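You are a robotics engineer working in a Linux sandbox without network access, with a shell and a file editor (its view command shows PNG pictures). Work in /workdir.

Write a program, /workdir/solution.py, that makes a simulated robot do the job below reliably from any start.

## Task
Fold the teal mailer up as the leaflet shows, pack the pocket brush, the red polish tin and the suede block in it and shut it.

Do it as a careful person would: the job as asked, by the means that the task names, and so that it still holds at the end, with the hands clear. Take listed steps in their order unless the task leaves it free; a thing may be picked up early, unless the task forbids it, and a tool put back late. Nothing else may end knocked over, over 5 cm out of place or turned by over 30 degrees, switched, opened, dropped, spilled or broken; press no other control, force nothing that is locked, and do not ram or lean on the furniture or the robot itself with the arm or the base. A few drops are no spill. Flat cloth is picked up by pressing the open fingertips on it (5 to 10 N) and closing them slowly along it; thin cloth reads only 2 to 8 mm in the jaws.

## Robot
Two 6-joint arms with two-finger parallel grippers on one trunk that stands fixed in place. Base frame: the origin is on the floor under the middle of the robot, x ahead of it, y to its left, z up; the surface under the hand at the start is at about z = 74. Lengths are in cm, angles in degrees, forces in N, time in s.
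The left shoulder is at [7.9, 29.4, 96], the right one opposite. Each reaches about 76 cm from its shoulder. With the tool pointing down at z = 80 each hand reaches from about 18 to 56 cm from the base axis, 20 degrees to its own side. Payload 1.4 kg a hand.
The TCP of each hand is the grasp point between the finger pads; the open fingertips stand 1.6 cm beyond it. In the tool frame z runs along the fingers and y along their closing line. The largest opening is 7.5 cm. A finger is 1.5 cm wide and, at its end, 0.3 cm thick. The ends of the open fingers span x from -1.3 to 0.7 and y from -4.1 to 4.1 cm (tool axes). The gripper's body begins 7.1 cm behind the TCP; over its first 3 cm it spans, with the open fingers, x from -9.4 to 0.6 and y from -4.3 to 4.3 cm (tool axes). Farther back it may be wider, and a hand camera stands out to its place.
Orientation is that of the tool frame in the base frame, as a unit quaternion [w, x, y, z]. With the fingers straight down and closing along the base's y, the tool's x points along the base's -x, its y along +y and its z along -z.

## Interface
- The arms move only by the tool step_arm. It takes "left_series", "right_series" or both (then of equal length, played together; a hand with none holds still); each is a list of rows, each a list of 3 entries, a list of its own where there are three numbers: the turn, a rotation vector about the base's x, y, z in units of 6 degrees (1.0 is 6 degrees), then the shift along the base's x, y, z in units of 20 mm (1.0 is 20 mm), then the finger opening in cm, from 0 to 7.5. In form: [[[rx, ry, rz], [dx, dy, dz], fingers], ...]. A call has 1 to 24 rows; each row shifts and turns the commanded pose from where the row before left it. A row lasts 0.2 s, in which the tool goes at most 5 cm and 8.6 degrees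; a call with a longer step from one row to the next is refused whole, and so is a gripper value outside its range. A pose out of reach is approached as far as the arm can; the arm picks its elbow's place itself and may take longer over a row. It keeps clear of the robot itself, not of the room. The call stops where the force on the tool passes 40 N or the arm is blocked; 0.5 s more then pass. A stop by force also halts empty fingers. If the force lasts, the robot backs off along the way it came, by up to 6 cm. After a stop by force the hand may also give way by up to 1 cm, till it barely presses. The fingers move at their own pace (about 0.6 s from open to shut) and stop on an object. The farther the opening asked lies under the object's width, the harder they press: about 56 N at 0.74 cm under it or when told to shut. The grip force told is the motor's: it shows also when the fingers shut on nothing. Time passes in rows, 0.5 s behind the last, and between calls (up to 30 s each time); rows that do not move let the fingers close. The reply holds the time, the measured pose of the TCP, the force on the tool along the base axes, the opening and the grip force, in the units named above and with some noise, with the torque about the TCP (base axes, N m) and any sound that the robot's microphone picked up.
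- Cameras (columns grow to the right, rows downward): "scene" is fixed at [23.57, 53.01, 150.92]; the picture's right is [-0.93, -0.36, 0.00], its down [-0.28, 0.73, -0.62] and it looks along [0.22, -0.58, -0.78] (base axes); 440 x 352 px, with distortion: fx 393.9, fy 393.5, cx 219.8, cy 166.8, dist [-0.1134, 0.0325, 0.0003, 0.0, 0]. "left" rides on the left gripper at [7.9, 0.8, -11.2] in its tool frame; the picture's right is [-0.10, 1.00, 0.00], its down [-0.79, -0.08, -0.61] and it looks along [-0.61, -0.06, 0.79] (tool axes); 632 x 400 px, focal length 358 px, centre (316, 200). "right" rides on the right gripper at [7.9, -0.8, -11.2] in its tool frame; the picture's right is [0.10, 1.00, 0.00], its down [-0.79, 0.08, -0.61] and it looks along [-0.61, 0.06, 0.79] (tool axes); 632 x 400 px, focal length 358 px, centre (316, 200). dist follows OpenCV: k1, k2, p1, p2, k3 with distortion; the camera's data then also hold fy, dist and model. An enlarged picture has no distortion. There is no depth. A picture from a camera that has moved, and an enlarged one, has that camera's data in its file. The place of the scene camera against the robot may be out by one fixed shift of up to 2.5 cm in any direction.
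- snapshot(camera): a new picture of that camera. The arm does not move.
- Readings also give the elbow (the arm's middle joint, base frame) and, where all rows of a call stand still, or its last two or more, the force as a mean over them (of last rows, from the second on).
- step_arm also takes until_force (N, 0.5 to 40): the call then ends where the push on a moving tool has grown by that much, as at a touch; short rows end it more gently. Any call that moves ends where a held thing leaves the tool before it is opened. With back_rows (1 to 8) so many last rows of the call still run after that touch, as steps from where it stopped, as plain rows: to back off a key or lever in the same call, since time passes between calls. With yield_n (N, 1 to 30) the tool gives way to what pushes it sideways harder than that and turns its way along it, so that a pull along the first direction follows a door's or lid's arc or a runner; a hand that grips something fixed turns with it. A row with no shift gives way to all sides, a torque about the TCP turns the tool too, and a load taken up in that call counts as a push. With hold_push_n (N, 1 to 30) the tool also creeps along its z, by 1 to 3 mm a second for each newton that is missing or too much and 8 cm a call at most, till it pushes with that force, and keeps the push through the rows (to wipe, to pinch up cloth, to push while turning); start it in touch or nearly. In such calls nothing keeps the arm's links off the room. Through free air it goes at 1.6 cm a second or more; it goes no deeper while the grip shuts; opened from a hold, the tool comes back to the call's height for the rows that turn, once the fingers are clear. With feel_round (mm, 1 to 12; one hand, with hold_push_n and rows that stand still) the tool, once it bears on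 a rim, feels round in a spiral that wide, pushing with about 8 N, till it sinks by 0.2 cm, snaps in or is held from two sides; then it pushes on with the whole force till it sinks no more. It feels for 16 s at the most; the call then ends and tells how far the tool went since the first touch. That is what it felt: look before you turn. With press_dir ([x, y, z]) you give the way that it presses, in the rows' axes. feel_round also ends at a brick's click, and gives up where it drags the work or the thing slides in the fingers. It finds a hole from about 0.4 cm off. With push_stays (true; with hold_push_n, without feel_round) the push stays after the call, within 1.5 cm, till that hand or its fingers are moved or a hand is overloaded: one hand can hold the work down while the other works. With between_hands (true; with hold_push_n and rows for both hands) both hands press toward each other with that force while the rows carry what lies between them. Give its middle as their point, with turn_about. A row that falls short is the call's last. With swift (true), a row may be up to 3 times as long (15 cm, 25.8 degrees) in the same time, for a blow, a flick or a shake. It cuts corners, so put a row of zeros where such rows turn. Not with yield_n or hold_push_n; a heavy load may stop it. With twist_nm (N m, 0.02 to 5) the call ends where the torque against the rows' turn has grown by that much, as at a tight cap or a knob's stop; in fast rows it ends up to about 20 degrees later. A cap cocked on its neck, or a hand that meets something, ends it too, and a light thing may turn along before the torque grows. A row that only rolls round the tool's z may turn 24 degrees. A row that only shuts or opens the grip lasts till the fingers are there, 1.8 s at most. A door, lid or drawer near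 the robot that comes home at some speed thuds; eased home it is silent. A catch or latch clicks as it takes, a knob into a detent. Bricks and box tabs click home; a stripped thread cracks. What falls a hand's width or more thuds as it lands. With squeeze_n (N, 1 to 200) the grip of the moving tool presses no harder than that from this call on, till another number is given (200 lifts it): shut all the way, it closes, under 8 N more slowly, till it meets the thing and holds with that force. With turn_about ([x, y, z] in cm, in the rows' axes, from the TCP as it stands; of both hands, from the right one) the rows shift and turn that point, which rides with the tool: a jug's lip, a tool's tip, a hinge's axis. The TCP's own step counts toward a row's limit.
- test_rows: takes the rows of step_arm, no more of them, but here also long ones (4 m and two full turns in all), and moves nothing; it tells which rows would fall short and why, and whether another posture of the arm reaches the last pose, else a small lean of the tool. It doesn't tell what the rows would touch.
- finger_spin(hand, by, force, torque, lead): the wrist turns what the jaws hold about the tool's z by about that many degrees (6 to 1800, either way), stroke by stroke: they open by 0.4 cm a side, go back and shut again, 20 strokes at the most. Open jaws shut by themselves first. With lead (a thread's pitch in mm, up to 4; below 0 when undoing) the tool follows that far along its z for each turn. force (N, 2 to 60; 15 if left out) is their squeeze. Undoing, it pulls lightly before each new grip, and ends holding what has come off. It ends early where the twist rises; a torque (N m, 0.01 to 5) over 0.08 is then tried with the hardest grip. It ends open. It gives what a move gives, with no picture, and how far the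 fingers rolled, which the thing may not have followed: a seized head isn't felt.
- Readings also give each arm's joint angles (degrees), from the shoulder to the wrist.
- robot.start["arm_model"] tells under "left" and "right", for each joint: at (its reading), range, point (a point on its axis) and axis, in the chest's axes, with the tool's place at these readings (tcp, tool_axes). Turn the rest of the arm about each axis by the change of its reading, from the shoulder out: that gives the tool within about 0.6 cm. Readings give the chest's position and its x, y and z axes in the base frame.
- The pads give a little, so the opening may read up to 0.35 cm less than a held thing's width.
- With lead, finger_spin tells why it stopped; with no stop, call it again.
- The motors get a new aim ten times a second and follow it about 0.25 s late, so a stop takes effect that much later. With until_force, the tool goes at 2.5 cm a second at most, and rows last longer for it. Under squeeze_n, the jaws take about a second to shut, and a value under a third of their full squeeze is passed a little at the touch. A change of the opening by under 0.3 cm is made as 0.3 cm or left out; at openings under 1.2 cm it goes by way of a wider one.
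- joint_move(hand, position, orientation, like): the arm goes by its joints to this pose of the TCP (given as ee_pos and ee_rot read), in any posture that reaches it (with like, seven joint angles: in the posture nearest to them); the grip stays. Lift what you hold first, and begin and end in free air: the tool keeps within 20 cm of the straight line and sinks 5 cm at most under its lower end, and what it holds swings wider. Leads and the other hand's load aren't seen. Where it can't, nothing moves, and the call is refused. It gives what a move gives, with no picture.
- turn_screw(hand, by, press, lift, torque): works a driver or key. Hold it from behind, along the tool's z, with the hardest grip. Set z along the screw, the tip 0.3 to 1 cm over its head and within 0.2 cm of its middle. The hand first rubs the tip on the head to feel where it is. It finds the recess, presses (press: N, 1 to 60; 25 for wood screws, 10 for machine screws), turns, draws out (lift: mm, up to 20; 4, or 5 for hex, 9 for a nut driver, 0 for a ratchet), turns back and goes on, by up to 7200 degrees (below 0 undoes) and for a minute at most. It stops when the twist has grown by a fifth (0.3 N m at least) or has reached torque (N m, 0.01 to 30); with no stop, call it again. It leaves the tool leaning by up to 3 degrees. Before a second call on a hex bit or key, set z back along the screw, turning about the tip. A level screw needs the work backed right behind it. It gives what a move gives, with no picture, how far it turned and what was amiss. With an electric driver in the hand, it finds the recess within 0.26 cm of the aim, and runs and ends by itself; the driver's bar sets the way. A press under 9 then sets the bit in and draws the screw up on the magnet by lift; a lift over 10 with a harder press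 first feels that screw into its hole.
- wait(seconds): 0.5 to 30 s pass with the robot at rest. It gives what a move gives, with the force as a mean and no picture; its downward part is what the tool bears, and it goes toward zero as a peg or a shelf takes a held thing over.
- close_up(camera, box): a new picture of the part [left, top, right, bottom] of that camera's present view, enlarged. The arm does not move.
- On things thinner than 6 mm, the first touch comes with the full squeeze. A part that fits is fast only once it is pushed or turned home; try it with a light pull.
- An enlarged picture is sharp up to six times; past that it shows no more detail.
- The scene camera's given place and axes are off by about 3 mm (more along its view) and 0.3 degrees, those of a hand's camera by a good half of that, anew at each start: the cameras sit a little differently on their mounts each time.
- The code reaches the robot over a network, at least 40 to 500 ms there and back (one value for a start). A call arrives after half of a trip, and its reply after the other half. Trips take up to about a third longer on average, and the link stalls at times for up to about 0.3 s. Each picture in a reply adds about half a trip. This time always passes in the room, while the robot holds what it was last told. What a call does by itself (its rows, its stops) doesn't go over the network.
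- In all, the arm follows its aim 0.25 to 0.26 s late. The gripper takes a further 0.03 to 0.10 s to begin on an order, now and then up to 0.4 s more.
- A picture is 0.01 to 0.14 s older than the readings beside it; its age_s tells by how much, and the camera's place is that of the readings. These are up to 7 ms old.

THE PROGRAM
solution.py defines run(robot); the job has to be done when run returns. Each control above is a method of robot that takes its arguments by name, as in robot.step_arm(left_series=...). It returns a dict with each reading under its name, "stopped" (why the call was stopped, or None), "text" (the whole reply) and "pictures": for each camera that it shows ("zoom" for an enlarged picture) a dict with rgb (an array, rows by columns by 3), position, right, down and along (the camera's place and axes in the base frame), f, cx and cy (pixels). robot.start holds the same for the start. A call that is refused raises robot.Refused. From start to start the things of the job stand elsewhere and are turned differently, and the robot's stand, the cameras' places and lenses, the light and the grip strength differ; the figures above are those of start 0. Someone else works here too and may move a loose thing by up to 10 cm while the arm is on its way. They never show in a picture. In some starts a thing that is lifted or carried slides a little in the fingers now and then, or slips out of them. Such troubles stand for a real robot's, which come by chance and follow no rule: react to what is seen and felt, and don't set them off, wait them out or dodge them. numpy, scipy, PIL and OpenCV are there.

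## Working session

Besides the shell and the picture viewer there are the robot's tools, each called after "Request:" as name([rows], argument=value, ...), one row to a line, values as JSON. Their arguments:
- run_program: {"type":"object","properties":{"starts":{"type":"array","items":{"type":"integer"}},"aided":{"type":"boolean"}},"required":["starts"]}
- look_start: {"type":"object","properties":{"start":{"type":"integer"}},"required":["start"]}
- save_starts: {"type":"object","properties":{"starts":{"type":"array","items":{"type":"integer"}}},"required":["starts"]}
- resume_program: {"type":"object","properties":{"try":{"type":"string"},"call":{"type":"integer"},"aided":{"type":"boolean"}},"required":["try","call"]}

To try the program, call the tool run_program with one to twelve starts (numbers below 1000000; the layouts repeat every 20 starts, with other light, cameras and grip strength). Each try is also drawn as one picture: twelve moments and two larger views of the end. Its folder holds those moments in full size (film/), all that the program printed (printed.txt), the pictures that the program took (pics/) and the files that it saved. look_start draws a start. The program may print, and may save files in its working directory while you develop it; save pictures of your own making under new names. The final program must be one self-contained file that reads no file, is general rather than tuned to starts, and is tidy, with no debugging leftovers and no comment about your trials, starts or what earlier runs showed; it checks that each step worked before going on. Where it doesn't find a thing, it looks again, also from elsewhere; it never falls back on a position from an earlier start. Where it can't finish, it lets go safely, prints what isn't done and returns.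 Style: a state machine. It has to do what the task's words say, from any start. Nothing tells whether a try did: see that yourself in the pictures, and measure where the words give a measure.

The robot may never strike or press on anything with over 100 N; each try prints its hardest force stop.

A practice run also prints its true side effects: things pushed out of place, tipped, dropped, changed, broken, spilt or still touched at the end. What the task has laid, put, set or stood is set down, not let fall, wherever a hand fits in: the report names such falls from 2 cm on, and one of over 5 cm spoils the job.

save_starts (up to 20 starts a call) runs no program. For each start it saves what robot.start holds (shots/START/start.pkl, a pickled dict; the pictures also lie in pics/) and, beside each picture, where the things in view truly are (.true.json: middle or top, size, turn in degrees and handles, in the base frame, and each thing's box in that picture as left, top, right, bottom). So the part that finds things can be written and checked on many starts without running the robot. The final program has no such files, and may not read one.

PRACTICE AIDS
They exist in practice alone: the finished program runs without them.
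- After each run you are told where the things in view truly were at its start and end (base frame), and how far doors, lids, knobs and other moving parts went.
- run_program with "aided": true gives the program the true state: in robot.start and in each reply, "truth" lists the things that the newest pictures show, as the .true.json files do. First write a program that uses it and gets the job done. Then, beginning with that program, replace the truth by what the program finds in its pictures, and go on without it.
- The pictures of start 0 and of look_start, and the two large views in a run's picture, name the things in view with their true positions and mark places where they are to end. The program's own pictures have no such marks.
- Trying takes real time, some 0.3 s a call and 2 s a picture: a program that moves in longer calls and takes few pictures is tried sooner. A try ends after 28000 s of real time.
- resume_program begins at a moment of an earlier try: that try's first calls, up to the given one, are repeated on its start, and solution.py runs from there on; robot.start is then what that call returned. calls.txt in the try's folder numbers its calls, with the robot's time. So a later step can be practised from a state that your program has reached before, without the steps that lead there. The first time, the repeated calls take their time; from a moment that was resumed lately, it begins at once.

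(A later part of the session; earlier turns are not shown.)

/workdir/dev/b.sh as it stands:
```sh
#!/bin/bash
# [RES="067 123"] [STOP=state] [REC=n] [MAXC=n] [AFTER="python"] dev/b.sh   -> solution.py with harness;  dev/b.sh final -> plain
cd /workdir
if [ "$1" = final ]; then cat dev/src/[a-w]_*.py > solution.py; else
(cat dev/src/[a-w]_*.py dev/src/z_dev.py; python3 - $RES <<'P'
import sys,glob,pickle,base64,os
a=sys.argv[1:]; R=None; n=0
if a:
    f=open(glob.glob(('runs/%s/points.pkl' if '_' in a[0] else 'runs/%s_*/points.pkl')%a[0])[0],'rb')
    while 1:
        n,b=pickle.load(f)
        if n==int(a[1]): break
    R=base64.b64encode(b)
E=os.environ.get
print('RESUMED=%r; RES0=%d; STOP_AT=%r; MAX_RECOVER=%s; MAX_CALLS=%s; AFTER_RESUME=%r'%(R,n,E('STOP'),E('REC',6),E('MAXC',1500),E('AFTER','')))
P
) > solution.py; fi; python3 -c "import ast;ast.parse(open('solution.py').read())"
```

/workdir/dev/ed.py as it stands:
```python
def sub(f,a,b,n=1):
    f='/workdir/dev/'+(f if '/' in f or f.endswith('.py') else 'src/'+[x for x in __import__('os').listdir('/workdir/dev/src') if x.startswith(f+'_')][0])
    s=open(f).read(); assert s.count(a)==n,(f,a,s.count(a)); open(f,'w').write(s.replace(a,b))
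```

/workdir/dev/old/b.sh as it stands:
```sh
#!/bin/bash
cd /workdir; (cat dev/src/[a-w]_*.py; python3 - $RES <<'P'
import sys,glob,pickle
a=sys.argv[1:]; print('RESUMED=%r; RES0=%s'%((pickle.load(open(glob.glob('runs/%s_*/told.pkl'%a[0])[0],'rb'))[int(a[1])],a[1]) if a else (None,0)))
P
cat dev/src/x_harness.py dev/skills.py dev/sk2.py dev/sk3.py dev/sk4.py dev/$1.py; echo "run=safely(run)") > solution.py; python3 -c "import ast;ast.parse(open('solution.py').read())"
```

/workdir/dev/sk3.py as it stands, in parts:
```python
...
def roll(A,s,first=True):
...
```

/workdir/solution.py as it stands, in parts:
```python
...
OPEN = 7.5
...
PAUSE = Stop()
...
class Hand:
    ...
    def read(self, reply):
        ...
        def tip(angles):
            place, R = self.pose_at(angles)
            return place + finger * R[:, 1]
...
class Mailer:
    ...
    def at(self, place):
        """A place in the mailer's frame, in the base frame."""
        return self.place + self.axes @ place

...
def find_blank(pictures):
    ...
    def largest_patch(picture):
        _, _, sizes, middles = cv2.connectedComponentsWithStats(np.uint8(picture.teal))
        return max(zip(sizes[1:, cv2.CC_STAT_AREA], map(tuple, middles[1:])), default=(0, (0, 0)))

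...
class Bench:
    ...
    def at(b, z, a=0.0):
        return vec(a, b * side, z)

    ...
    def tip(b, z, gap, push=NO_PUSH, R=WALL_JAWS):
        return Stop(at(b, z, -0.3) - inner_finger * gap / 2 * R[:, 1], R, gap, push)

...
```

```bash
cd /workdir; grep -n "\.dark\b\|\.force\b" solution.py dev/src/z_dev.py; sed -n 905,925p solution.py; awk 'length>120{print FILENAME": "FNR": "$0}' dev/src/[a-k]*.py; sed -n 2140,2277p solution.py
```

```text
solution.py:166:        self.force = np.array(reply[f'{self.name}_contact_force'], float)
solution.py:608:        self.dark = (light < 0.68 * usual) & ~(self.wood | self.teal | self.red | self.yellow | self.hidden)
            return 0.002 * amounts @ amounts - sum(judge(varied(amounts)) for judge in judges)

        count = len(shifts) + 1
        best = minimize(cost, np.zeros(count), method='Nelder-Mead', options={
            'initial_simplex': 0.6 * np.eye(count + 1, count, -1), 'xatol': 0.02, 'fatol': 1e-3})
        return -best.fun, varied(best.x)

    def spotted(self, picture, judge):
        """Poses on the table at which the picture clearly shows the thing."""
        patches = cv2.morphologyEx(np.uint8(getattr(picture, self.colour)), cv2.MORPH_OPEN, np.ones((3, 3)))
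        _, labels, sizes, middles = cv2.connectedComponentsWithStats(closed(patches))
        for label in np.nonzero(sizes[1:, cv2.CC_STAT_AREA] > 60)[0] + 1:
            place = picture.ground(middles[label], 0.7 * self.size[2])
            area = sizes[label, cv2.CC_STAT_AREA] * ((place - picture.eye) @ picture.axes[:, 2]
                                                     / picture.camera.focal) ** 2
            if not (0.15 < area / self.size[:2].prod() < 2.5 and 12 < place[0] < 85 and abs(place[1]) < 65):
                continue
            guess = max((self.lying(*place[:2], heading) for heading in range(0, 180, 15)), key=judge)
            score, pose = self.fitted([judge], guess, (X, Y), Z)
            if score > 0.45 and self.stands_out(picture, pose):
                yield pose
dev/src/a_base.py: 307:                                             orientation=np.roll(Rotation.from_matrix(hand.told[1]).as_quat(), 1).tolist()))
dev/src/g_prepare.py: 11: PRESS_SPOTS = [vec(a, b * side, 0) for a, b in ((7.5, 0), (7.5, 6), (-7.5, 3), (-7.5, 6.5), (7, 10), (-7, 10), (0, 10.7),
dev/src/h_fold.py: 342:     bench.go(hand, tip(8, 8.8, OPEN, at(-2, 0)), tip(5.8, 8.2, OPEN, at(-2, -1)), PAUSE, tip(4.3, 6.2, OPEN, at(-1, -2)),
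dev/src/h_fold.py: 370:              outer_tip(8.3, 3, 4.8, 15, -2 * side * Y), outer_tip(8.3, 2, 4.2, 0, -side * Y), PAUSE, pace=1, squeeze_n=10)
dev/src/i_pack.py: 172:     costs = [sum(awkwardness(bench, hand, place, R, 0, obstacles) for place in (top, top + step)) for hand, R in options]


# ---------------------------------------------------------------- wings, tuck flap and lid

LID, WING_CREASE, WING = 9.39, 7.25, 4.37
WING_SET = 92.5  # a wing that leans in this much passes the side wall, the things in the box and the tuck flap
# The way (x, z, rise of the closing line, opening) that the hand is told while it steers the tuck flap. It runs below
# the card, so that the arm's give makes the push. The last number is how much of a leaning lid's lean it takes up.
STEERING = ((4.3, 17.3, 15, 3.6, 1), (3.1, 15.7, 8, 4.3, 1), (1.9, 14.1, 5, 3.7, 0.8), (0.4, 12.3, 8, 2.2, 0.5),
            (-1.4, 10.7, 15, 2.55, 0.2), (-2.8, 9.2, 27, 2.55, 0), (-3.8, 7.0, 38, 2.2, 0), (-4.2, 6.1, 42, 2.2, 0))


def lid_axes(mailer):
    """A point of the lid's crease, the direction up the lid and the direction in which it shuts."""
    slope = mailer['back'] - 90 + mailer['lid']
    return (vec(4.85 + 5.19 * cos(mailer['back']), 0, CARD / 2 + 5.19 * sin(mailer['back'])),
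            vec(-sin(slope), 0, cos(slope)), vec(-cos(slope), 0, -sin(slope)))


def pinch_wing(bench, hand):
    """Pushes the wing round with one finger, the other behind the lid, and pinches it flat; it stays pinched."""
    (crease, up, inward), out, gap = lid_axes(bench.mailer), hand.side * Y, 3.3
    R = pointing(-out * sin(52) - up * cos(52), up)
    # The push is low on the lid and far out on the wing, so that the wing's crease gives before the lid's.
    arc = Arc(crease + 4.2 * up + WING_CREASE * out + (0.4 - gap / 2) * inward, out, inward,
              ramp([0, 28, 55, 90], [3.3, 3.75, 3.25, 2.6]), R, 0.0)
    pinch, wing = crease + 5 * up + 4.7 * out, part(hand.side, 'wing')

    def slip_off(bench, hand):
        bench.go(hand, Stop(push=NO_PUSH), *(Stop(pinch + 0.4 * width * inward, opening=width)
                                             for width in (1.3, 2.5, 3.7, 5, 6.2, 6.2)), squeeze_n=FULL_SQUEEZE)
        bench.go(hand, Stop(pinch + 2.5 * inward + 9 * out + 3 * Z))
        bench.expect({wing: 92})

    bench.fly(hand, arc.place(-40) + 6 * out + 2 * Z, R, gap)
    bench.go(hand, Stop(arc.place(-40)))
    hand.finger = np.sign(R[:, 1] @ inward) * gap / 2
    bench.go(hand, *arc.stops(-40, 90, ramp([-20, 10, 30, 90], [0, 8, 8, 5]), step=13), pace=1)
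    bench.go(hand, Stop(pinch + 0.25 * out + (gap / 2 - 0.5) * inward, push=1.25 * arc.outward(215)), pace=0.8)
    hand.finger = 0.0
    bench.take_hold(hand, 'wing', slip_off)
    bench.go(hand, *(Stop(pinch + (width / 2 - 0.3) * inward, None, width, NO_PUSH) for width in (2.6, 1.9, 1.2)),
             Stop(pinch, opening=0), PAUSE, PAUSE, PAUSE, squeeze_n=12)
    if hand.gap < 0.3:
        raise Setback(f'the {wing} is not between the fingers')
    bench.expect({wing: 172})


def spread_wing(bench, hand, angle):
    """Pushes a wing that leans in too far back to the angle, where its crease's friction then holds it."""
    (crease, up, inward), out = lid_axes(bench.mailer), hand.side * Y
    R = pointing(-inward * sin(50) - up * cos(50), out)
    end = crease + 5.4 * up + 3 * inward + (WING_CREASE + WING * cos(angle) - 0.68) * out
    bench.fly(hand, end - 2 * out - 6 * R[:, 2], R, 0)
    bench.go(hand, Stop(end - 2 * out))
    bench.go(hand, Stop(end - 0.3 * out), Stop(end), PAUSE, PAUSE, Stop(end - 1.5 * out), pace=0.35)
    bench.go(hand, Stop(end - 2 * out - 7 * R[:, 2]))
    bench.expect({part(hand.side, 'wing'): WING_SET})


def hold_wing(bench, hand):
    """Holds lid and box by the wing on the hand's side, pinched flat."""
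    other = bench.other(hand)
    hold_wall(bench, other)
    pinch_wing(bench, hand)
    bench.release(other)
    bench.go(hand, PAUSE, Stop(push=-6 * Z), PAUSE, squeeze_n=20)
    bench.look(other, {'lid': (-5, 25)})


def fold_tuck(bench, hand):
    """Folds the tuck flap so far that it stays short of square: its spring then keeps the lid shut."""
    (crease, up, inward), out = lid_axes(bench.mailer), hand.side * Y
    arc = Arc(crease + LID * up + 2.5 * out, up, inward, 3.6, pointing(-out * sin(52) - Z * cos(52), -Z), 0.5)
    bench.fly(hand, arc.place(-27) + 7 * out + 2 * Z, arc.R, 0)
    bench.go(hand, Stop(arc.place(-27)))
    bench.sweep(hand, arc, (-20, -2, 16, 34, 52, 70, 88, 104, 120), ramp([-10, 15], [0, 12]), gain=0.7, most=18)
    bench.go(hand, *arc.stops(120, 40, step=20), Stop(arc.place(25) + 7 * out + 4 * Z))
    bench.expect({'tuck': 66})


def straddling(hand, place, rise, opening, push=NO_PUSH):
    """A stop with the fingers closing across the lid's edge, on a line that rises toward the back by this angle."""
    fingers = vec(sin(rise), 0, -cos(rise))
    return Stop(place, pointing(fingers * cos(20) - hand.side * Y * sin(20), hand.side * Y), opening, push)


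def steer_tuck(bench, hand):
    """Pinches lid and tuck flap into a sharp V and brings that down behind the front wall."""
    (crease, *_), lean = lid_axes(bench.mailer), bench.mailer['back'] - 90 + bench.mailer['lid']
    stops = [straddling(hand, crease + turn(-share * lean * Y) @ (vec(x, 0, z) - crease), rise + share * lean / 2, gap)
             for x, z, rise, gap, share in STEERING]
    bench.fly(hand, stops[0].place + 3.5 * Z, stops[0].R, stops[0].opening)
    bench.go(hand, *stops, PAUSE, pace=0.75)


def press_lid(bench, hand, steered):
    """Presses the lid down, its flap being inside; returns the lid's angle as felt."""
    def pressing(lid, push, rise=-8, distance=6.5):
        crease, up, inward = lid_axes(bench.mailer.but({'lid': lid}))
        on_lid = crease + distance * up - 0.25 * inward
        return straddling(hand, on_lid - 2.5 * vec(cos(rise), 0, sin(rise)), rise, 5, push)

    if steered:
        bench.go(hand, pressing(73, -2 * Z, 5, 6), PAUSE, PAUSE)
    else:
        bench.fly(hand, pressing(73, NO_PUSH).place + 5 * Z, *pressing(73, NO_PUSH)[1:3])
    bench.go(hand, pressing(73, -2 * Z))
    bench.go(hand, *(stop for angle in (80, 86, 91) for stop in (pressing(angle, -2 * Z), PAUSE)), pace=0.5)
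    bench.go(hand, Stop(push=-7 * Z), PAUSE, PAUSE)
    bench.robot.wait(seconds=30)  # a crease that is held loses some of its spring
    reached = 91 - np.degrees(max(0, hand.pose[0][2] - hand.goal[0][2]) / 6.5)
    bench.go(hand, Stop(push=NO_PUSH), Stop(vec(-3, 0, 12)), pace=0.7)
    bench.expect({'back': 91.5, 'lid': reached, 'tuck': 179 - reached, part(LEFT, 'wing'): 90, part(RIGHT, 'wing'): 90})
    return reached


def is_tucked(mailer):
    return mailer['lid'] > 62 and mailer['tuck'] > 85


def reopen_lid(bench, hand):
    """Bends a lid that hangs half shut back to upright, while the other hand bears on a side wall."""
    holder, (crease, *_) = bench.other(hand), lid_axes(bench.mailer)
    if is_tucked(bench.mailer):
        first, radius = 11, ramp([15, 35, 80], [7.8, 7.3, 7.5])
    else:
        first, radius = max(3, 59 - bench.mailer['lid']), ramp([15, 35, 80], [10.8, 10.3, 8.2])
    press_down(bench, holder, vec(-1, 7.5 * holder.side, 5.0), slanted(holder.side * Y, 58, -X), 9)
    arc = Arc(crease + 1.5 * hand.side * Y, -X, Z, radius, slanted(-X, 57, hand.side * Y), 0.4)
    bench.fly(hand, arc.place(first) - 3.5 * X + 3 * Z, arc.R, 0)
    bench.go(hand, Stop(arc.place(first) - 3 * X), Stop(arc.place(first)), pace=1.2)
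    bench.sweep(hand, arc, (first, 60, 90, 105, 118), ramp([30, 80], [0, 12]))
    bench.go(hand, *arc.stops(118, 45, step=16), Stop(arc.place(45) - 6 * X))
    bench.expect({'back': 90, 'lid': 3, 'tuck': 60, part(LEFT, 'wing'): 92, part(RIGHT, 'wing'): 92})
    free_hands(bench)
```

```bash
cd /workdir; grep -n "'dark'\|'force'\|getattr" solution.py | cut -c1-150; sed -n 303,308p dev/src/a_base.py; sed -n 11,13p dev/src/g_prepare.py; sed -n 341,344p dev/src/h_fold.py; sed -n 367,371p dev/src/h_fold.py; sed -n 158,170p solution.py; cat dev/ed.py
```

```text
891:        masks = closed(getattr(picture, self.colour)), closed(~(picture.wood | picture.teal | picture.hidden))
914:        patches = cv2.morphologyEx(np.uint8(getattr(picture, self.colour)), cv2.MORPH_OPEN, np.ones((3, 3)))
947:    return [Thing('pocket brush', (8.0, 2.8, 2.0), 0.9, 'dark', (8.0, 2.8, 2.0), (0.84, 0.62)),
    def anchor(self, hand):
        """Tells the arm outright, in free air, the pose that the rows should have added up to."""
        with suppress(self.robot.Refused):
            hand.read(self.robot.joint_move(hand=hand.name, position=hand.told[0].tolist(), like=hand.posture,
                                            orientation=np.roll(Rotation.from_matrix(hand.told[1]).as_quat(), 1).tolist()))
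            hand.adrift = False
PRESS_SPOTS = [vec(a, b * side, 0) for a, b in ((7.5, 0), (7.5, 6), (-7.5, 3), (-7.5, 6.5), (7, 10), (-7, 10), (0, 10.7),
                                                (0, 16.2), (13, 0), (13, 6), (15.5, 9), (18, 4))
               for side in ((1, -1) if b else (1,))]
    hand.finger = inner_finger * OPEN / 2
    bench.go(hand, tip(8, 8.8, OPEN, at(-2, 0)), tip(5.8, 8.2, OPEN, at(-2, -1)), PAUSE, tip(4.3, 6.2, OPEN, at(-1, -2)),
             PAUSE, tip(4.5, 4, OPEN, at(0, -2.3)), PAUSE, tip(5.1, 2.4, OPEN, at(1, -2)), PAUSE, pace=1)
    hand.finger = 0.0
    hand = bench.hands[side]
    bench.fly(hand, *outer_tip(18, 6, 6.5, 35)[:3])
    bench.go(hand, outer_tip(13, 2.6, 6.5, 35), outer_tip(8.4, 3.2, 6.5, 35, -2 * side * Y), PAUSE,
             outer_tip(8.3, 3, 4.8, 15, -2 * side * Y), outer_tip(8.3, 2, 4.2, 0, -side * Y), PAUSE, pace=1, squeeze_n=10)
    bench.expect({part(side, name): 90 for name in SIDE_WALL})
    def read(self, reply):
        rotation = Rotation.from_quat(np.roll(reply[f'{self.name}_ee_rot'], -1)).as_matrix()
        self.reading = np.array(reply[f'{self.name}_ee_pos'], float), rotation
        self.posture = [float(angle) for angle in reply[f'{self.name}_joint angles']]
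        self.q = arm_joints(self.side, *self.reading)
        if self.q is None:
            self.q = np.delete(self.posture, 2)
        self.gap = float(reply[f'{self.name}_finger_gap'])
        self.force = np.array(reply[f'{self.name}_contact_force'], float)

    def rest(self):
        """Takes the arm's present place as its aim."""
        self.aim, self.told, self.play, self.push = self.q.copy(), self.reading, np.zeros(6), NO_PUSH
def sub(f,a,b,n=1):
    f='/workdir/dev/'+(f if '/' in f or f.endswith('.py') else 'src/'+[x for x in __import__('os').listdir('/workdir/dev/src') if x.startswith(f+'_')][0])
    s=open(f).read(); assert s.count(a)==n,(f,a,s.count(a)); open(f,'w').write(s.replace(a,b))
```

```bash
cd /workdir; python3 - <<'E'
exec(open('/workdir/dev/ed.py').read())
sub('a',"        self.force = np.array(reply[f'{self.name}_contact_force'], float)\n","")
sub('a',"""        with suppress(self.robot.Refused):
            hand.read(self.robot.joint_move(hand=hand.name, position=hand.told[0].tolist(), like=hand.posture,
                                            orientation=np.roll(Rotation.from_matrix(hand.told[1]).as_quat(), 1).tolist()))
""","""        orientation = np.roll(Rotation.from_matrix(hand.told[1]).as_quat(), 1)
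        with suppress(self.robot.Refused):
            hand.read(self.robot.joint_move(hand=hand.name, position=hand.told[0].tolist(), like=hand.posture,
                                            orientation=orientation.tolist()))
""")
sub('e',"_, labels, sizes, middles","_, _, sizes, middles")
sub('g',"""(7, 10), (-7, 10), (0, 10.7),
                                                (0, 16.2),""","""(7, 10), (-7, 10),
                                                (0, 10.7), (0, 16.2),""")
sub('h',"""at(-2, -1)), PAUSE, tip(4.3, 6.2, OPEN, at(-1, -2)),
             PAUSE, tip(4.5, 4, OPEN, at(0, -2.3)), PAUSE, tip(5.1""","""at(-2, -1)), PAUSE,
             tip(4.3, 6.2, OPEN, at(-1, -2)), PAUSE, tip(4.5, 4, OPEN, at(0, -2.3)), PAUSE,
             tip(5.1""")
sub('h',"-side * Y), PAUSE, pace=1, squeeze_n=10)","-side * Y), PAUSE,\n             pace=1, squeeze_n=10)")
sub('i',"for place in (top, top + step)) for hand, R in options]","for place in (top, top + step))\n             for hand, R in options]")
E
dev/b.sh final; diff dev/final_106.py solution.py; python3 -c "import ast;ast.parse(open('solution.py').read())"; awk 'length>120' solution.py; cp solution.py dev/final_107.py
```

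```text
166d165
<         self.force = np.array(reply[f'{self.name}_contact_force'], float)
304a304
>         orientation = np.roll(Rotation.from_matrix(hand.told[1]).as_quat(), 1)
307c307
<                                             orientation=np.roll(Rotation.from_matrix(hand.told[1]).as_quat(), 1).tolist()))
---
>                                             orientation=orientation.tolist()))
915c915
<         _, labels, sizes, middles = cv2.connectedComponentsWithStats(closed(patches))
---
>         _, _, sizes, middles = cv2.connectedComponentsWithStats(closed(patches))
1251,1252c1251,1252
< PRESS_SPOTS = [vec(a, b * side, 0) for a, b in ((7.5, 0), (7.5, 6), (-7.5, 3), (-7.5, 6.5), (7, 10), (-7, 10), (0, 10.7),
<                                                 (0, 16.2), (13, 0), (13, 6), (15.5, 9), (18, 4))
---
> PRESS_SPOTS = [vec(a, b * side, 0) for a, b in ((7.5, 0), (7.5, 6), (-7.5, 3), (-7.5, 6.5), (7, 10), (-7, 10),
>                                                 (0, 10.7), (0, 16.2), (13, 0), (13, 6), (15.5, 9), (18, 4))
1748,1749c1748,1750
<     bench.go(hand, tip(8, 8.8, OPEN, at(-2, 0)), tip(5.8, 8.2, OPEN, at(-2, -1)), PAUSE, tip(4.3, 6.2, OPEN, at(-1, -2)),
<              PAUSE, tip(4.5, 4, OPEN, at(0, -2.3)), PAUSE, tip(5.1, 2.4, OPEN, at(1, -2)), PAUSE, pace=1)
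---
>     bench.go(hand, tip(8, 8.8, OPEN, at(-2, 0)), tip(5.8, 8.2, OPEN, at(-2, -1)), PAUSE,
>              tip(4.3, 6.2, OPEN, at(-1, -2)), PAUSE, tip(4.5, 4, OPEN, at(0, -2.3)), PAUSE,
>              tip(5.1, 2.4, OPEN, at(1, -2)), PAUSE, pace=1)
1776c1777,1778
<              outer_tip(8.3, 3, 4.8, 15, -2 * side * Y), outer_tip(8.3, 2, 4.2, 0, -side * Y), PAUSE, pace=1, squeeze_n=10)
---
>              outer_tip(8.3, 3, 4.8, 15, -2 * side * Y), outer_tip(8.3, 2, 4.2, 0, -side * Y), PAUSE,
>              pace=1, squeeze_n=10)
1972c1974,1975
<     costs = [sum(awkwardness(bench, hand, place, R, 0, obstacles) for place in (top, top + step)) for hand, R in options]
---
>     costs = [sum(awkwardness(bench, hand, place, R, 0, obstacles) for place in (top, top + step))
>              for hand, R in options]
```

Request:
run_program(starts=[200,201,202,203,209,213,214,216,232,245,250,258])

```text
start 200: the program ran to its end; ended at 1105 s after 576 calls; force stops 0; side effects: none; picture: runs/107_start200/film.png
truly, at the start (base frame, cm): teal mailer middle [34.1, 3.6, 74.1], turned -84.0 degrees; pocket brush middle [56.4, 25.4, 75.0], turned -64.0 degrees; teal mailer inside top [34.5, 3.7, 74.2], turned -84.0 degrees; red polish tin middle [49.7, -10.9, 74.9], turned -119.0 degrees; suede block middle [40.3, -20.6, 74.9], turned -17.0 degrees; teal mailer left inner wall middle [32.4, 19.8, 74.1], turned to -0.0 degrees (shut 90.0, open 0.0); teal mailer left wall top middle [32.7, 17.1, 74.1], turned to -0.0 degrees (shut 90.0, open 0.0); teal mailer right wall top middle [35.5, -9.8, 74.1], turned to -0.0 degrees (shut 90.0, open 0.0); teal mailer right inner wall middle [35.8, -12.6, 74.1], turned to -0.0 degrees (shut 90.0, open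 0.0); teal mailer left outer wall middle [33.0, 14.3, 74.1], turned to -0.0 degrees (shut 90.0, open 0.0); teal mailer right outer wall middle [35.2, -7.0, 74.1], turned to -0.0 degrees (shut 90.0, open 0.0); teal mailer right front ear middle [27.9, -7.0, 74.1], turned to -0.0 degrees (shut 90.0, open 0.0); teal mailer left back ear middle [40.3, 14.3, 74.1], turned to 0.0 degrees (shut 90.0, open 0.0); teal mailer left front ear middle [25.8, 12.7, 74.1], turned to -0.0 degrees (shut 90.0, open 0.0); teal mailer right back ear middle [42.4, -5.5, 74.1], turned to 0.0 degrees (shut 90.0, open 0.0); teal mailer left lid wing middle [48.0, 14.3, 74.1], turned to 0.0 degrees (shut 90.0, open 0.0)
truly, at the end (base frame, cm): teal mailer right wall top middle [43.6, -8.3, 79.3], turned to 88.6 degrees (shut 90.0, open 0.0); teal mailer left wall top middle [44.8, 7.4, 79.3], turned to 90.4 degrees (shut 90.0, open 0.0); teal mailer right outer wall middle [43.6, -8.5, 76.7], turned to 89.5 degrees (shut 90.0, open 0.0); teal mailer right inner wall middle [43.7, -8.0, 76.8], turned to 90.6 degrees (shut 90.0, open 0.0); teal mailer right lid wing middle [43.7, -7.5, 77.2], turned to 95.1 degrees (shut 90.0, open 0.0); teal mailer left outer wall middle [44.9, 7.6, 76.7], turned to 89.5 degrees (shut 90.0, open 0.0); teal mailer left lid wing middle [44.8, 6.8, 77.2], turned to 88.8 degrees (shut 90.0, open 0.0); teal mailer lid middle [44.2, -0.5, 79.1], turned to 91.4 degrees (shut 90.0, open 0.0); teal mailer front wall middle [39.4, -0.1, 76.7], turned to 89.3 degrees (shut 90.0, open 0.0); teal mailer tuck flap middle [39.6, -0.1, 76.6], turned to 88.1 degrees (shut 90.0, open 0.0); teal mailer back wall middle [49.0, -0.8, 76.7], turned to 91.1 degrees (shut 90.0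, open 0.0)
truly, parts that move: teal mailer left inner wall turns from 90 (shut) to 0 (open) degrees: -0 at the start, -0 to 108.2 on the way, 88.8 at the end; teal mailer left wall top turns from 90 (shut) to 0 (open) degrees: -0 at the start, -0.1 to 102.8 on the way, 90.4 at the end; teal mailer right wall top turns from 90 (shut) to 0 (open) degrees: -0 at the start, -0.1 to 103.5 on the way, 88.6 at the end; teal mailer right inner wall turns from 90 (shut) to 0 (open) degrees: -0 at the start, -0 to 107.6 on the way, 90.6 at the end; teal mailer left outer wall turns from 90 (shut) to 0 (open) degrees: -0 at the start, -0 to 90.4 on the way, 89.5 at the end; teal mailer right outer wall turns from 90 (shut) to 0 (open) degrees: -0 at the start, -0 to 90.5 on the way, 89.5 at the end; teal mailer right front ear turns from 90 (shut) to 0 (open) degrees: -0 at the start, -0 to 164.6 on the way, 89.4 at the end; teal mailer left back ear turns from 90 (shut) to 0 (open) degrees: 0 at the start, -46 to 165.4 on the way, 89.5 at the end
Trying again: the fingers missed the red polish tin
The mailer is folded, packed and shut.

start 201: the program ran to its end; ended at 1173 s after 525 calls; force stops 0; side effects: none; picture: runs/107_start201/film.png
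truly, at the start (base frame, cm): teal mailer middle [43.2, -2.6, 74.1], turned -100.0 degrees; pocket brush middle [62.7, 31.4, 75.0], turned 105.0 degrees; teal mailer inside top [43.6, -2.7, 74.2], turned -100.0 degrees; red polish tin middle [57.3, -35.2, 74.9], turned -175.0 degrees; suede block middle [68.3, -20.0, 74.9], turned -95.0 degrees; teal mailer left front ear middle [37.8, 8.4, 74.1], turned to -0.0 degrees (shut 90.0, open 0.0); teal mailer right inner wall middle [40.3, -18.7, 74.1], turned to -0.0 degrees (shut 90.0, open 0.0); teal mailer right wall top middle [40.8, -16.0, 74.1], turned to -0.0 degrees (shut 90.0, open 0.0); teal mailer right front ear middle [34.2, -11.1, 74.1], turned to -0.0 degrees (shut 90.0, open 0.0); teal mailer left wall top middle [45.6, 10.7, 74.1], turned to -0.0 degrees (shut 90.0, open 0.0); teal mailer right outer wall middle [41.3, -13.2, 74.1], turned to -0.0 degrees (shut 90.0, open 0.0); teal mailer left outer wall middle [45.1, 7.9, 74.1], turned to -0.0 degrees (shut 90.0, open 0.0); teal mailer front wall middle [35.9, -1.3, 74.1], turned to 0.0 degrees (shut 90.0, open 0.0); teal mailer left inner wall middle [46.1, 13.4, 74.1], turned to -0.0 degrees (shut 90.0, open 0.0); teal mailer right back ear middle [48.6, -13.7, 74.1], turned to 0.0 degrees (shut 90.0, open 0.0); teal mailer left back ear middle [52.1, 5.8, 74.1], turned to 0.0 degrees (shut 90.0, open 0.0)
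truly, at the end (base frame, cm): teal mailer right wall top middle [41.8, -7.7, 79.3], turned to 93.8 degrees (shut 90.0, open 0.0); teal mailer left wall top middle [42.8, 8.0, 79.3], turned to 94.4 degrees (shut 90.0, open 0.0); teal mailer right outer wall middle [41.8, -7.9, 76.7], turned to 89.5 degrees (shut 90.0, open 0.0); teal mailer left outer wall middle [42.8, 8.3, 76.7], turned to 89.5 degrees (shut 90.0, open 0.0); teal mailer right inner wall middle [41.8, -7.4, 76.7], turned to 85.4 degrees (shut 90.0, open 0.0); teal mailer right lid wing middle [41.8, -6.8, 77.2], turned to 96.2 degrees (shut 90.0, open 0.0); teal mailer left lid wing middle [42.7, 7.3, 77.2], turned to 92.7 degrees (shut 90.0, open 0.0); teal mailer front wall middle [37.4, 0.5, 76.7], turned to 89.4 degrees (shut 90.0, open 0.0); teal mailer tuck flap middle [37.6, 0.5, 76.6], turned to 88.1 degrees (shut 90.0, open 0.0); teal mailer lid middle [42.3, 0.2, 79.1], turned to 91.4 degrees (shut 90.0, open 0.0); teal mailer back wall middle [47.1, -0.1, 76.7], turned to 91.1 degrees (shut 90.0, open 0.0)
truly, parts that move: teal mailer left front ear turns from 90 (shut) to 0 (open) degrees: -0 at the start, -0 to 165.8 on the way, 89.4 at the end; teal mailer right inner wall turns from 90 (shut) to 0 (open) degrees: -0 at the start, -0 to 108 on the way, 85.4 at the end; teal mailer right wall top turns from 90 (shut) to 0 (open) degrees: -0 at the start, -0 to 103.1 on the way, 93.8 at the end; teal mailer right front ear turns from 90 (shut) to 0 (open) degrees: -0 at the start, -0 to 165.9 on the way, 89.4 at the end; teal mailer left wall top turns from 90 (shut) to 0 (open) degrees: -0 at the start, -0 to 103.5 on the way, 94.4 at the end; teal mailer right outer wall turns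 from 90 (shut) to 0 (open) degrees: -0 at the start, -0.2 to 90.5 on the way, 89.5 at the end; teal mailer left outer wall turns from 90 (shut) to 0 (open) degrees: -0 at the start, -0 to 90.5 on the way, 89.5 at the end; teal mailer front wall turns from 90 (shut) to 0 (open) degrees: 0 at the start, 0 to 91.1 on the way, 89.4 at the end
The mailer is folded, packed and shut.

start 202: the program ran to its end; ended at 1190 s after 570 calls; force stops 0; side effects: none; picture: runs/107_start202/film.png
truly, at the start (base frame, cm): teal mailer middle [27.7, 1.3, 74.1], turned -120.0 degrees; pocket brush middle [59.6, 28.2, 75.0], turned -168.0 degrees; red polish tin middle [56.0, -24.0, 74.9], turned 126.0 degrees; suede block middle [38.0, -26.0, 74.9], turned -173.0 degrees; teal mailer left outer wall middle [33.0, 10.5, 74.1], turned to -0.0 degrees (shut 90.0, open 0.0); teal mailer left wall top middle [34.4, 13.0, 74.1], turned to -0.0 degrees (shut 90.0, open 0.0); teal mailer left front ear middle [26.3, 13.5, 74.1], turned to -0.0 degrees (shut 90.0, open 0.0); teal mailer left inner wall middle [35.8, 15.4, 74.1], turned to -0.0 degrees (shut 90.0, open 0.0); teal mailer left back ear middle [38.9, 6.2, 74.1], turned to 0.0 degrees (shut 90.0, open 0.0); teal mailer front wall middle [21.3, 5.0, 74.1], turned to 0.0 degrees (shut 90.0, open 0.0); teal mailer back wall middle [34.1, -2.5, 74.1], turned to -0.0 degrees (shut 90.0, open 0.0); teal mailer left lid wing middle [45.2, 1.7, 74.1], turned to 0.0 degrees (shut 90.0, open 0.0); teal mailer lid middle [40.5, -6.1, 74.1], turned to -0.0 degrees (shut 90.0, open 0.0); teal mailer right back ear middle [29.0, -11.0, 74.1], turned to 0.0 degrees (shut 90.0, open 0.0); teal mailer right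 lid wing middle [36.0, -14.1, 74.1], turned to 0.0 degrees (shut 90.0, open 0.0); teal mailer tuck flap middle [46.6, -9.6, 74.1], turned to -0.0 degrees (shut 90.0, open 0.0)
truly, at the end (base frame, cm): teal mailer right wall top middle [43.8, -8.0, 79.3], turned to 92.5 degrees (shut 90.0, open 0.0); teal mailer left wall top middle [44.9, 7.7, 79.3], turned to 93.5 degrees (shut 90.0, open 0.0); teal mailer right outer wall middle [43.7, -8.2, 76.7], turned to 89.5 degrees (shut 90.0, open 0.0); teal mailer right inner wall middle [43.8, -7.7, 76.8], turned to 86.7 degrees (shut 90.0, open 0.0); teal mailer right lid wing middle [43.8, -7.2, 77.2], turned to 94.8 degrees (shut 90.0, open 0.0); teal mailer left outer wall middle [44.9, 7.9, 76.7], turned to 89.5 degrees (shut 90.0, open 0.0); teal mailer left inner wall middle [44.8, 7.4, 76.7], turned to 85.7 degrees (shut 90.0, open 0.0); teal mailer left lid wing middle [44.8, 7.1, 77.2], turned to 90.4 degrees (shut 90.0, open 0.0); teal mailer lid middle [44.3, -0.2, 79.1], turned to 91.5 degrees (shut 90.0, open 0.0); teal mailer front wall middle [39.4, 0.2, 76.7], turned to 89.4 degrees (shut 90.0, open 0.0); teal mailer back wall middle [49.1, -0.5, 76.7], turned to 91.0 degrees (shut 90.0, open 0.0)
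truly, parts that move: teal mailer left outer wall turns from 90 (shut) to 0 (open) degrees: -0 at the start, -0 to 90.5 on the way, 89.5 at the end; teal mailer left wall top turns from 90 (shut) to 0 (open) degrees: -0 at the start, -0.1 to 103.5 on the way, 93.5 at the end; teal mailer left front ear turns from 90 (shut) to 0 (open) degrees: -0 at the start, -0.4 to 163.6 on the way, 89.4 at the end; teal mailer left inner wall turns from 90 (shut) to 0 (open) degrees: -0 at the start, -0 to 107.2 on the way, 85.7 at the end; teal mailer left back ear turns from 90 (shut) to 0 (open) degrees: 0 at the start, -81.9 to 172 on the way, 89.4 at the end; teal mailer front wall turns from 90 (shut) to 0 (open) degrees: 0 at the start, 0 to 90.6 on the way, 89.4 at the end; teal mailer back wall turns from 90 (shut) to 0 (open) degrees: -0 at the start, -0 to 168.8 on the way, 91 at the end; teal mailer left lid wing turns from 90 (shut) to 0 (open) degrees: 0 at the start, -8.9 to 172 on the way, 90.4 at the end
The mailer is folded, packed and shut.

start 203: the program ran to its end; ended at 1235 s after 570 calls; force stops 0; side effects: none; picture: runs/107_start203/film.png
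truly, at the start (base frame, cm): teal mailer middle [28.2, -7.1, 74.1], turned -118.0 degrees; pocket brush middle [50.3, 16.8, 75.0], turned -76.0 degrees; teal mailer inside top [28.6, -7.3, 74.2], turned -118.0 degrees; red polish tin middle [56.4, -25.9, 74.9], turned -64.0 degrees; suede block middle [43.7, -28.9, 74.9], turned 125.0 degrees; teal mailer left inner wall middle [35.9, 7.3, 74.1], turned to -0.0 degrees (shut 90.0, open 0.0); teal mailer left wall top middle [34.6, 4.8, 74.1], turned to -0.0 degrees (shut 90.0, open 0.0); teal mailer left outer wall middle [33.2, 2.3, 74.1], turned to -0.0 degrees (shut 90.0, open 0.0); teal mailer left front ear middle [26.5, 5.1, 74.1], turned to -0.0 degrees (shut 90.0, open 0.0); teal mailer left back ear middle [39.3, -1.8, 74.1], turned to 0.0 degrees (shut 90.0, open 0.0); teal mailer front wall middle [21.7, -3.7, 74.1], turned to 0.0 degrees (shut 90.0, open 0.0); teal mailer back wall middle [34.8, -10.6, 74.1], turned to -0.0 degrees (shut 90.0, open 0.0); teal mailer right back ear middle [30.0, -19.3, 74.1], turned to 0.0 degrees (shut 90.0, open 0.0); teal mailer right lid wing middle [37.1, -22.2, 74.1], turned to 0.0 degrees (shut 90.0, open 0.0); teal mailer left lid wing middle [45.7, -6.0, 74.1], turned to 0.0 degrees (shut 90.0, open 0.0); teal mailer right wall top middle [21.9, -19.1, 74.1], turned to -0.0 degrees (shut 90.0, open 0.0)
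truly, at the end (base frame, cm): teal mailer right wall top middle [44.2, -8.5, 79.3], turned to 94.3 degrees (shut 90.0, open 0.0); teal mailer left wall top middle [44.0, 7.3, 79.3], turned to 94.2 degrees (shut 90.0, open 0.0); teal mailer right outer wall middle [44.2, -8.7, 76.7], turned to 89.5 degrees (shut 90.0, open 0.0); teal mailer right inner wall middle [44.2, -8.2, 76.7], turned to 84.9 degrees (shut 90.0, open 0.0); teal mailer right lid wing middle [44.2, -7.7, 77.2], turned to 94.1 degrees (shut 90.0, open 0.0); teal mailer left outer wall middle [44.0, 7.5, 76.7], turned to 89.5 degrees (shut 90.0, open 0.0); teal mailer left lid wing middle [44.0, 6.7, 77.2], turned to 89.4 degrees (shut 90.0, open 0.0); teal mailer front wall middle [39.2, -0.7, 76.7], turned to 89.4 degrees (shut 90.0, open 0.0); teal mailer tuck flap middle [39.4, -0.7, 76.6], turned to 88.1 degrees (shut 90.0, open 0.0); teal mailer lid middle [44.1, -0.6, 79.1], turned to 91.4 degrees (shut 90.0, open 0.0); teal mailer back wall middle [48.9, -0.5, 76.7], turned to 91.1 degrees (shut 90.0, open 0.0)
truly, parts that move: teal mailer left inner wall turns from 90 (shut) to 0 (open) degrees: -0 at the start, -0 to 106.6 on the way, 85 at the end; teal mailer left wall top turns from 90 (shut) to 0 (open) degrees: -0 at the start, -0.1 to 103.4 on the way, 94.2 at the end; teal mailer left outer wall turns from 90 (shut) to 0 (open) degrees: -0 at the start, -0 to 90.5 on the way, 89.5 at the end; teal mailer left front ear turns from 90 (shut) to 0 (open) degrees: -0 at the start, -0 to 167.5 on the way, 89.4 at the end; teal mailer left back ear turns from 90 (shut) to 0 (open) degrees: 0 at the start, -49.5 to 171.9 on the way, 89.4 at the end; teal mailer front wall turns from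 90 (shut) to 0 (open) degrees: 0 at the start, 0 to 90.6 on the way, 89.4 at the end; teal mailer back wall turns from 90 (shut) to 0 (open) degrees: -0 at the start, -0.1 to 164.5 on the way, 91.1 at the end; teal mailer right back ear turns from 90 (shut) to 0 (open) degrees: 0 at the start, -49.6 to 172 on the way, 89.4 at the end
The mailer is folded, packed and shut.

start 209: the program ran to its end; ended at 895 s after 422 calls; force stops 0; side effects: none; picture: runs/107_start209/film.png
truly, at the start (base frame, cm): teal mailer middle [41.1, -4.5, 74.1], turned -112.0 degrees; pocket brush middle [53.4, 19.4, 75.0], turned -10.0 degrees; teal mailer inside top [41.5, -4.6, 74.2], turned -112.0 degrees; red polish tin middle [65.1, -39.6, 74.9], turned 12.0 degrees; suede block middle [43.8, -28.6, 74.9], turned 52.0 degrees; teal mailer front wall middle [34.3, -1.7, 74.1], turned to 0.0 degrees (shut 90.0, open 0.0); teal mailer left front ear middle [38.2, 7.5, 74.1], turned to -0.0 degrees (shut 90.0, open 0.0); teal mailer right inner wall middle [34.9, -19.5, 74.1], turned to -0.0 degrees (shut 90.0, open 0.0); teal mailer right wall top middle [36.0, -17.0, 74.1], turned to -0.0 degrees (shut 90.0, open 0.0); teal mailer right outer wall middle [37.0, -14.4, 74.1], turned to -0.0 degrees (shut 90.0, open 0.0); teal mailer right front ear middle [30.6, -10.9, 74.1], turned to -0.0 degrees (shut 90.0, open 0.0); teal mailer left outer wall middle [45.2, 5.4, 74.1], turned to -0.0 degrees (shut 90.0, open 0.0); teal mailer left wall top middle [46.3, 8.0, 74.1], turned to -0.0 degrees (shut 90.0, open 0.0); teal mailer right back ear middle [44.1, -16.4, 74.1], turned to 0.0 degrees (shut 90.0, open 0.0); teal mailer left inner wall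 middle [47.3, 10.6, 74.1], turned to -0.0 degrees (shut 90.0, open 0.0); teal mailer right lid wing middle [51.4, -18.6, 74.1], turned to 0.0 degrees (shut 90.0, open 0.0)
truly, at the end (base frame, cm): teal mailer middle [44.4, -0.3, 74.1], turned -88.0 degrees; pocket brush middle [59.5, 29.1, 75.0], turned 61.0 degrees; teal mailer inside top [44.8, -0.3, 74.2], turned -88.0 degrees; red polish tin middle [65.1, -39.6, 74.9], turned 12.0 degrees; suede block middle [45.1, -36.9, 74.9], turned 90.0 degrees; teal mailer left wall top middle [44.1, 11.0, 78.4], turned to 41.3 degrees (shut 90.0, open 0.0); teal mailer left inner wall middle [44.2, 8.6, 79.5], turned to 66.7 degrees (shut 90.0, open 0.0); teal mailer right lid wing middle [50.0, -9.3, 84.2], turned to 1.1 degrees (shut 90.0, open 0.0); teal mailer left lid wing middle [49.6, 9.0, 84.1], turned to -1.4 degrees (shut 90.0, open 0.0); teal mailer right wall top middle [44.6, -8.1, 79.4], turned to 77.0 degrees (shut 90.0, open 0.0); teal mailer right front ear middle [41.5, -8.2, 76.8], turned to 89.8 degrees (shut 90.0, open 0.0); teal mailer left front ear middle [41.1, 7.6, 76.8], turned to 85.8 degrees (shut 90.0, open 0.0); teal mailer right outer wall middle [44.6, -8.4, 76.7], turned to 90.3 degrees (shut 90.0, open 0.0); teal mailer right inner wall middle [44.6, -7.8, 76.9], turned to 102.1 degrees (shut 90.0, open 0.0); teal mailer right back ear middle [47.5, -8.1, 76.6], turned to 89.8 degrees (shut 90.0, open 0.0); teal mailer tuck flap middle [50.1, -0.1, 91.0], turned to 0.4 degrees (shut 90.0, open 0.0)
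truly, parts that move: teal mailer front wall turns from 90 (shut) to 0 (open) degrees: 0 at the start, 0 to 90.9 on the way, 81.8 at the end; teal mailer left front ear turns from 90 (shut) to 0 (open) degrees: -0 at the start, -0 to 167 on the way, 85.8 at the end; teal mailer right inner wall turns from 90 (shut) to 0 (open) degrees: -0 at the start, -0 to 108.4 on the way, 102.1 at the end; teal mailer right wall top turns from 90 (shut) to 0 (open) degrees: -0 at the start, -0 to 103.3 on the way, 77 at the end; teal mailer right outer wall turns from 90 (shut) to 0 (open) degrees: -0 at the start, -0.1 to 90.5 on the way, 90.3 at the end; teal mailer right front ear turns from 90 (shut) to 0 (open) degrees: -0 at the start, -0 to 161.4 on the way, 89.8 at the end; teal mailer left outer wall turns from 90 (shut) to 0 (open) degrees: -0 at the start, -0 to 90.1 on the way, 51.8 at the end; teal mailer left wall top turns from 90 (shut) to 0 (open) degrees: -0 at the start, -0 to 77.7 on the way, 41.3 at the end
Stopped: could not lock the left wall. Not done: locking the side walls, packing the things, folding wings and tuck flap, shutting the lid.

start 213: the program ran to its end; ended at 1035 s after 545 calls; force stops 0; side effects: none; picture: runs/107_start213/film.png
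truly, at the start (base frame, cm): teal mailer middle [30.7, 7.0, 74.1], turned -61.0 degrees; pocket brush middle [50.5, 29.2, 75.0], turned 169.0 degrees; teal mailer inside top [31.1, 7.2, 74.2], turned -61.0 degrees; red polish tin middle [36.4, -29.1, 74.9], turned -56.0 degrees; suede block middle [53.6, -37.4, 74.9], turned -2.0 degrees; teal mailer back wall middle [37.3, 10.6, 74.1], turned to -0.0 degrees (shut 90.0, open 0.0); teal mailer right inner wall middle [38.5, -7.3, 74.1], turned to -0.0 degrees (shut 90.0, open 0.0); teal mailer left outer wall middle [25.6, 16.4, 74.1], turned to -0.0 degrees (shut 90.0, open 0.0); teal mailer left back ear middle [32.4, 19.2, 74.1], turned to 0.0 degrees (shut 90.0, open 0.0); teal mailer front wall middle [24.2, 3.5, 74.1], turned to 0.0 degrees (shut 90.0, open 0.0); teal mailer right wall top middle [37.2, -4.9, 74.1], turned to -0.0 degrees (shut 90.0, open 0.0); teal mailer right front ear middle [29.1, -5.2, 74.1], turned to -0.0 degrees (shut 90.0, open 0.0); teal mailer left wall top middle [24.3, 18.9, 74.1], turned to -0.0 degrees (shut 90.0, open 0.0); teal mailer left front ear middle [19.6, 12.3, 74.1], turned to -0.0 degrees (shut 90.0, open 0.0); teal mailer lid middle [43.7, 14.1, 74.1], turned to -0.0 degrees (shut 90.0, open 0.0); teal mailer right outer wall middle [35.9, -2.4, 74.1], turned to -0.0 degrees (shut 90.0, open 0.0)
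truly, at the end (base frame, cm): teal mailer left wall top middle [44.1, 8.3, 79.3], turned to 94.2 degrees (shut 90.0, open 0.0); teal mailer right wall top middle [43.8, -7.4, 79.3], turned to 95.3 degrees (shut 90.0, open 0.0); teal mailer left outer wall middle [44.1, 8.6, 76.7], turned to 89.5 degrees (shut 90.0, open 0.0); teal mailer left lid wing middle [44.0, 7.7, 77.2], turned to 89.2 degrees (shut 90.0, open 0.0); teal mailer left inner wall middle [44.1, 8.1, 76.7], turned to 85.0 degrees (shut 90.0, open 0.0); teal mailer right outer wall middle [43.8, -7.6, 76.7], turned to 89.5 degrees (shut 90.0, open 0.0); teal mailer right inner wall middle [43.8, -7.1, 76.7], turned to 83.8 degrees (shut 90.0, open 0.0); teal mailer right lid wing middle [43.8, -6.7, 77.2], turned to 93.7 degrees (shut 90.0, open 0.0); teal mailer front wall middle [39.1, 0.6, 76.7], turned to 89.4 degrees (shut 90.0, open 0.0); teal mailer tuck flap middle [39.3, 0.6, 76.6], turned to 88.1 degrees (shut 90.0, open 0.0); teal mailer lid middle [43.9, 0.5, 79.1], turned to 91.4 degrees (shut 90.0, open 0.0); teal mailer back wall middle [48.7, 0.4, 76.7], turned to 91.1 degrees (shut 90.0, open 0.0); leaflet middle [66.9, 8.0, 87.3], turned -89.0 degrees
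truly, parts that move: teal mailer back wall turns from 90 (shut) to 0 (open) degrees: -0 at the start, -0 to 163.6 on the way, 91.1 at the end; teal mailer right inner wall turns from 90 (shut) to 0 (open) degrees: -0 at the start, -0 to 108.4 on the way, 83.8 at the end; teal mailer left outer wall turns from 90 (shut) to 0 (open) degrees: -0 at the start, -0 to 90.5 on the way, 89.5 at the end; teal mailer left back ear turns from 90 (shut) to 0 (open) degrees: 0 at the start, -44.3 to 171.4 on the way, 89.4 at the end; teal mailer front wall turns from 90 (shut) to 0 (open) degrees: 0 at the start, 0 to 90.5 on the way, 89.4 at the end; teal mailer right wall top turns from 90 (shut) to 0 (open) degrees: -0 at the start, -0 to 103.5 on the way, 95.3 at the end; teal mailer right front ear turns from 90 (shut) to 0 (open) degrees: -0 at the start, -0 to 163.9 on the way, 89.4 at the end; teal mailer left wall top turns from 90 (shut) to 0 (open) degrees: -0 at the start, -0 to 103.3 on the way, 94.2 at the end
The mailer is folded, packed and shut.

start 214: the program ran to its end; ended at 982 s after 533 calls; force stops 0; side effects: none; picture: runs/107_start214/film.png
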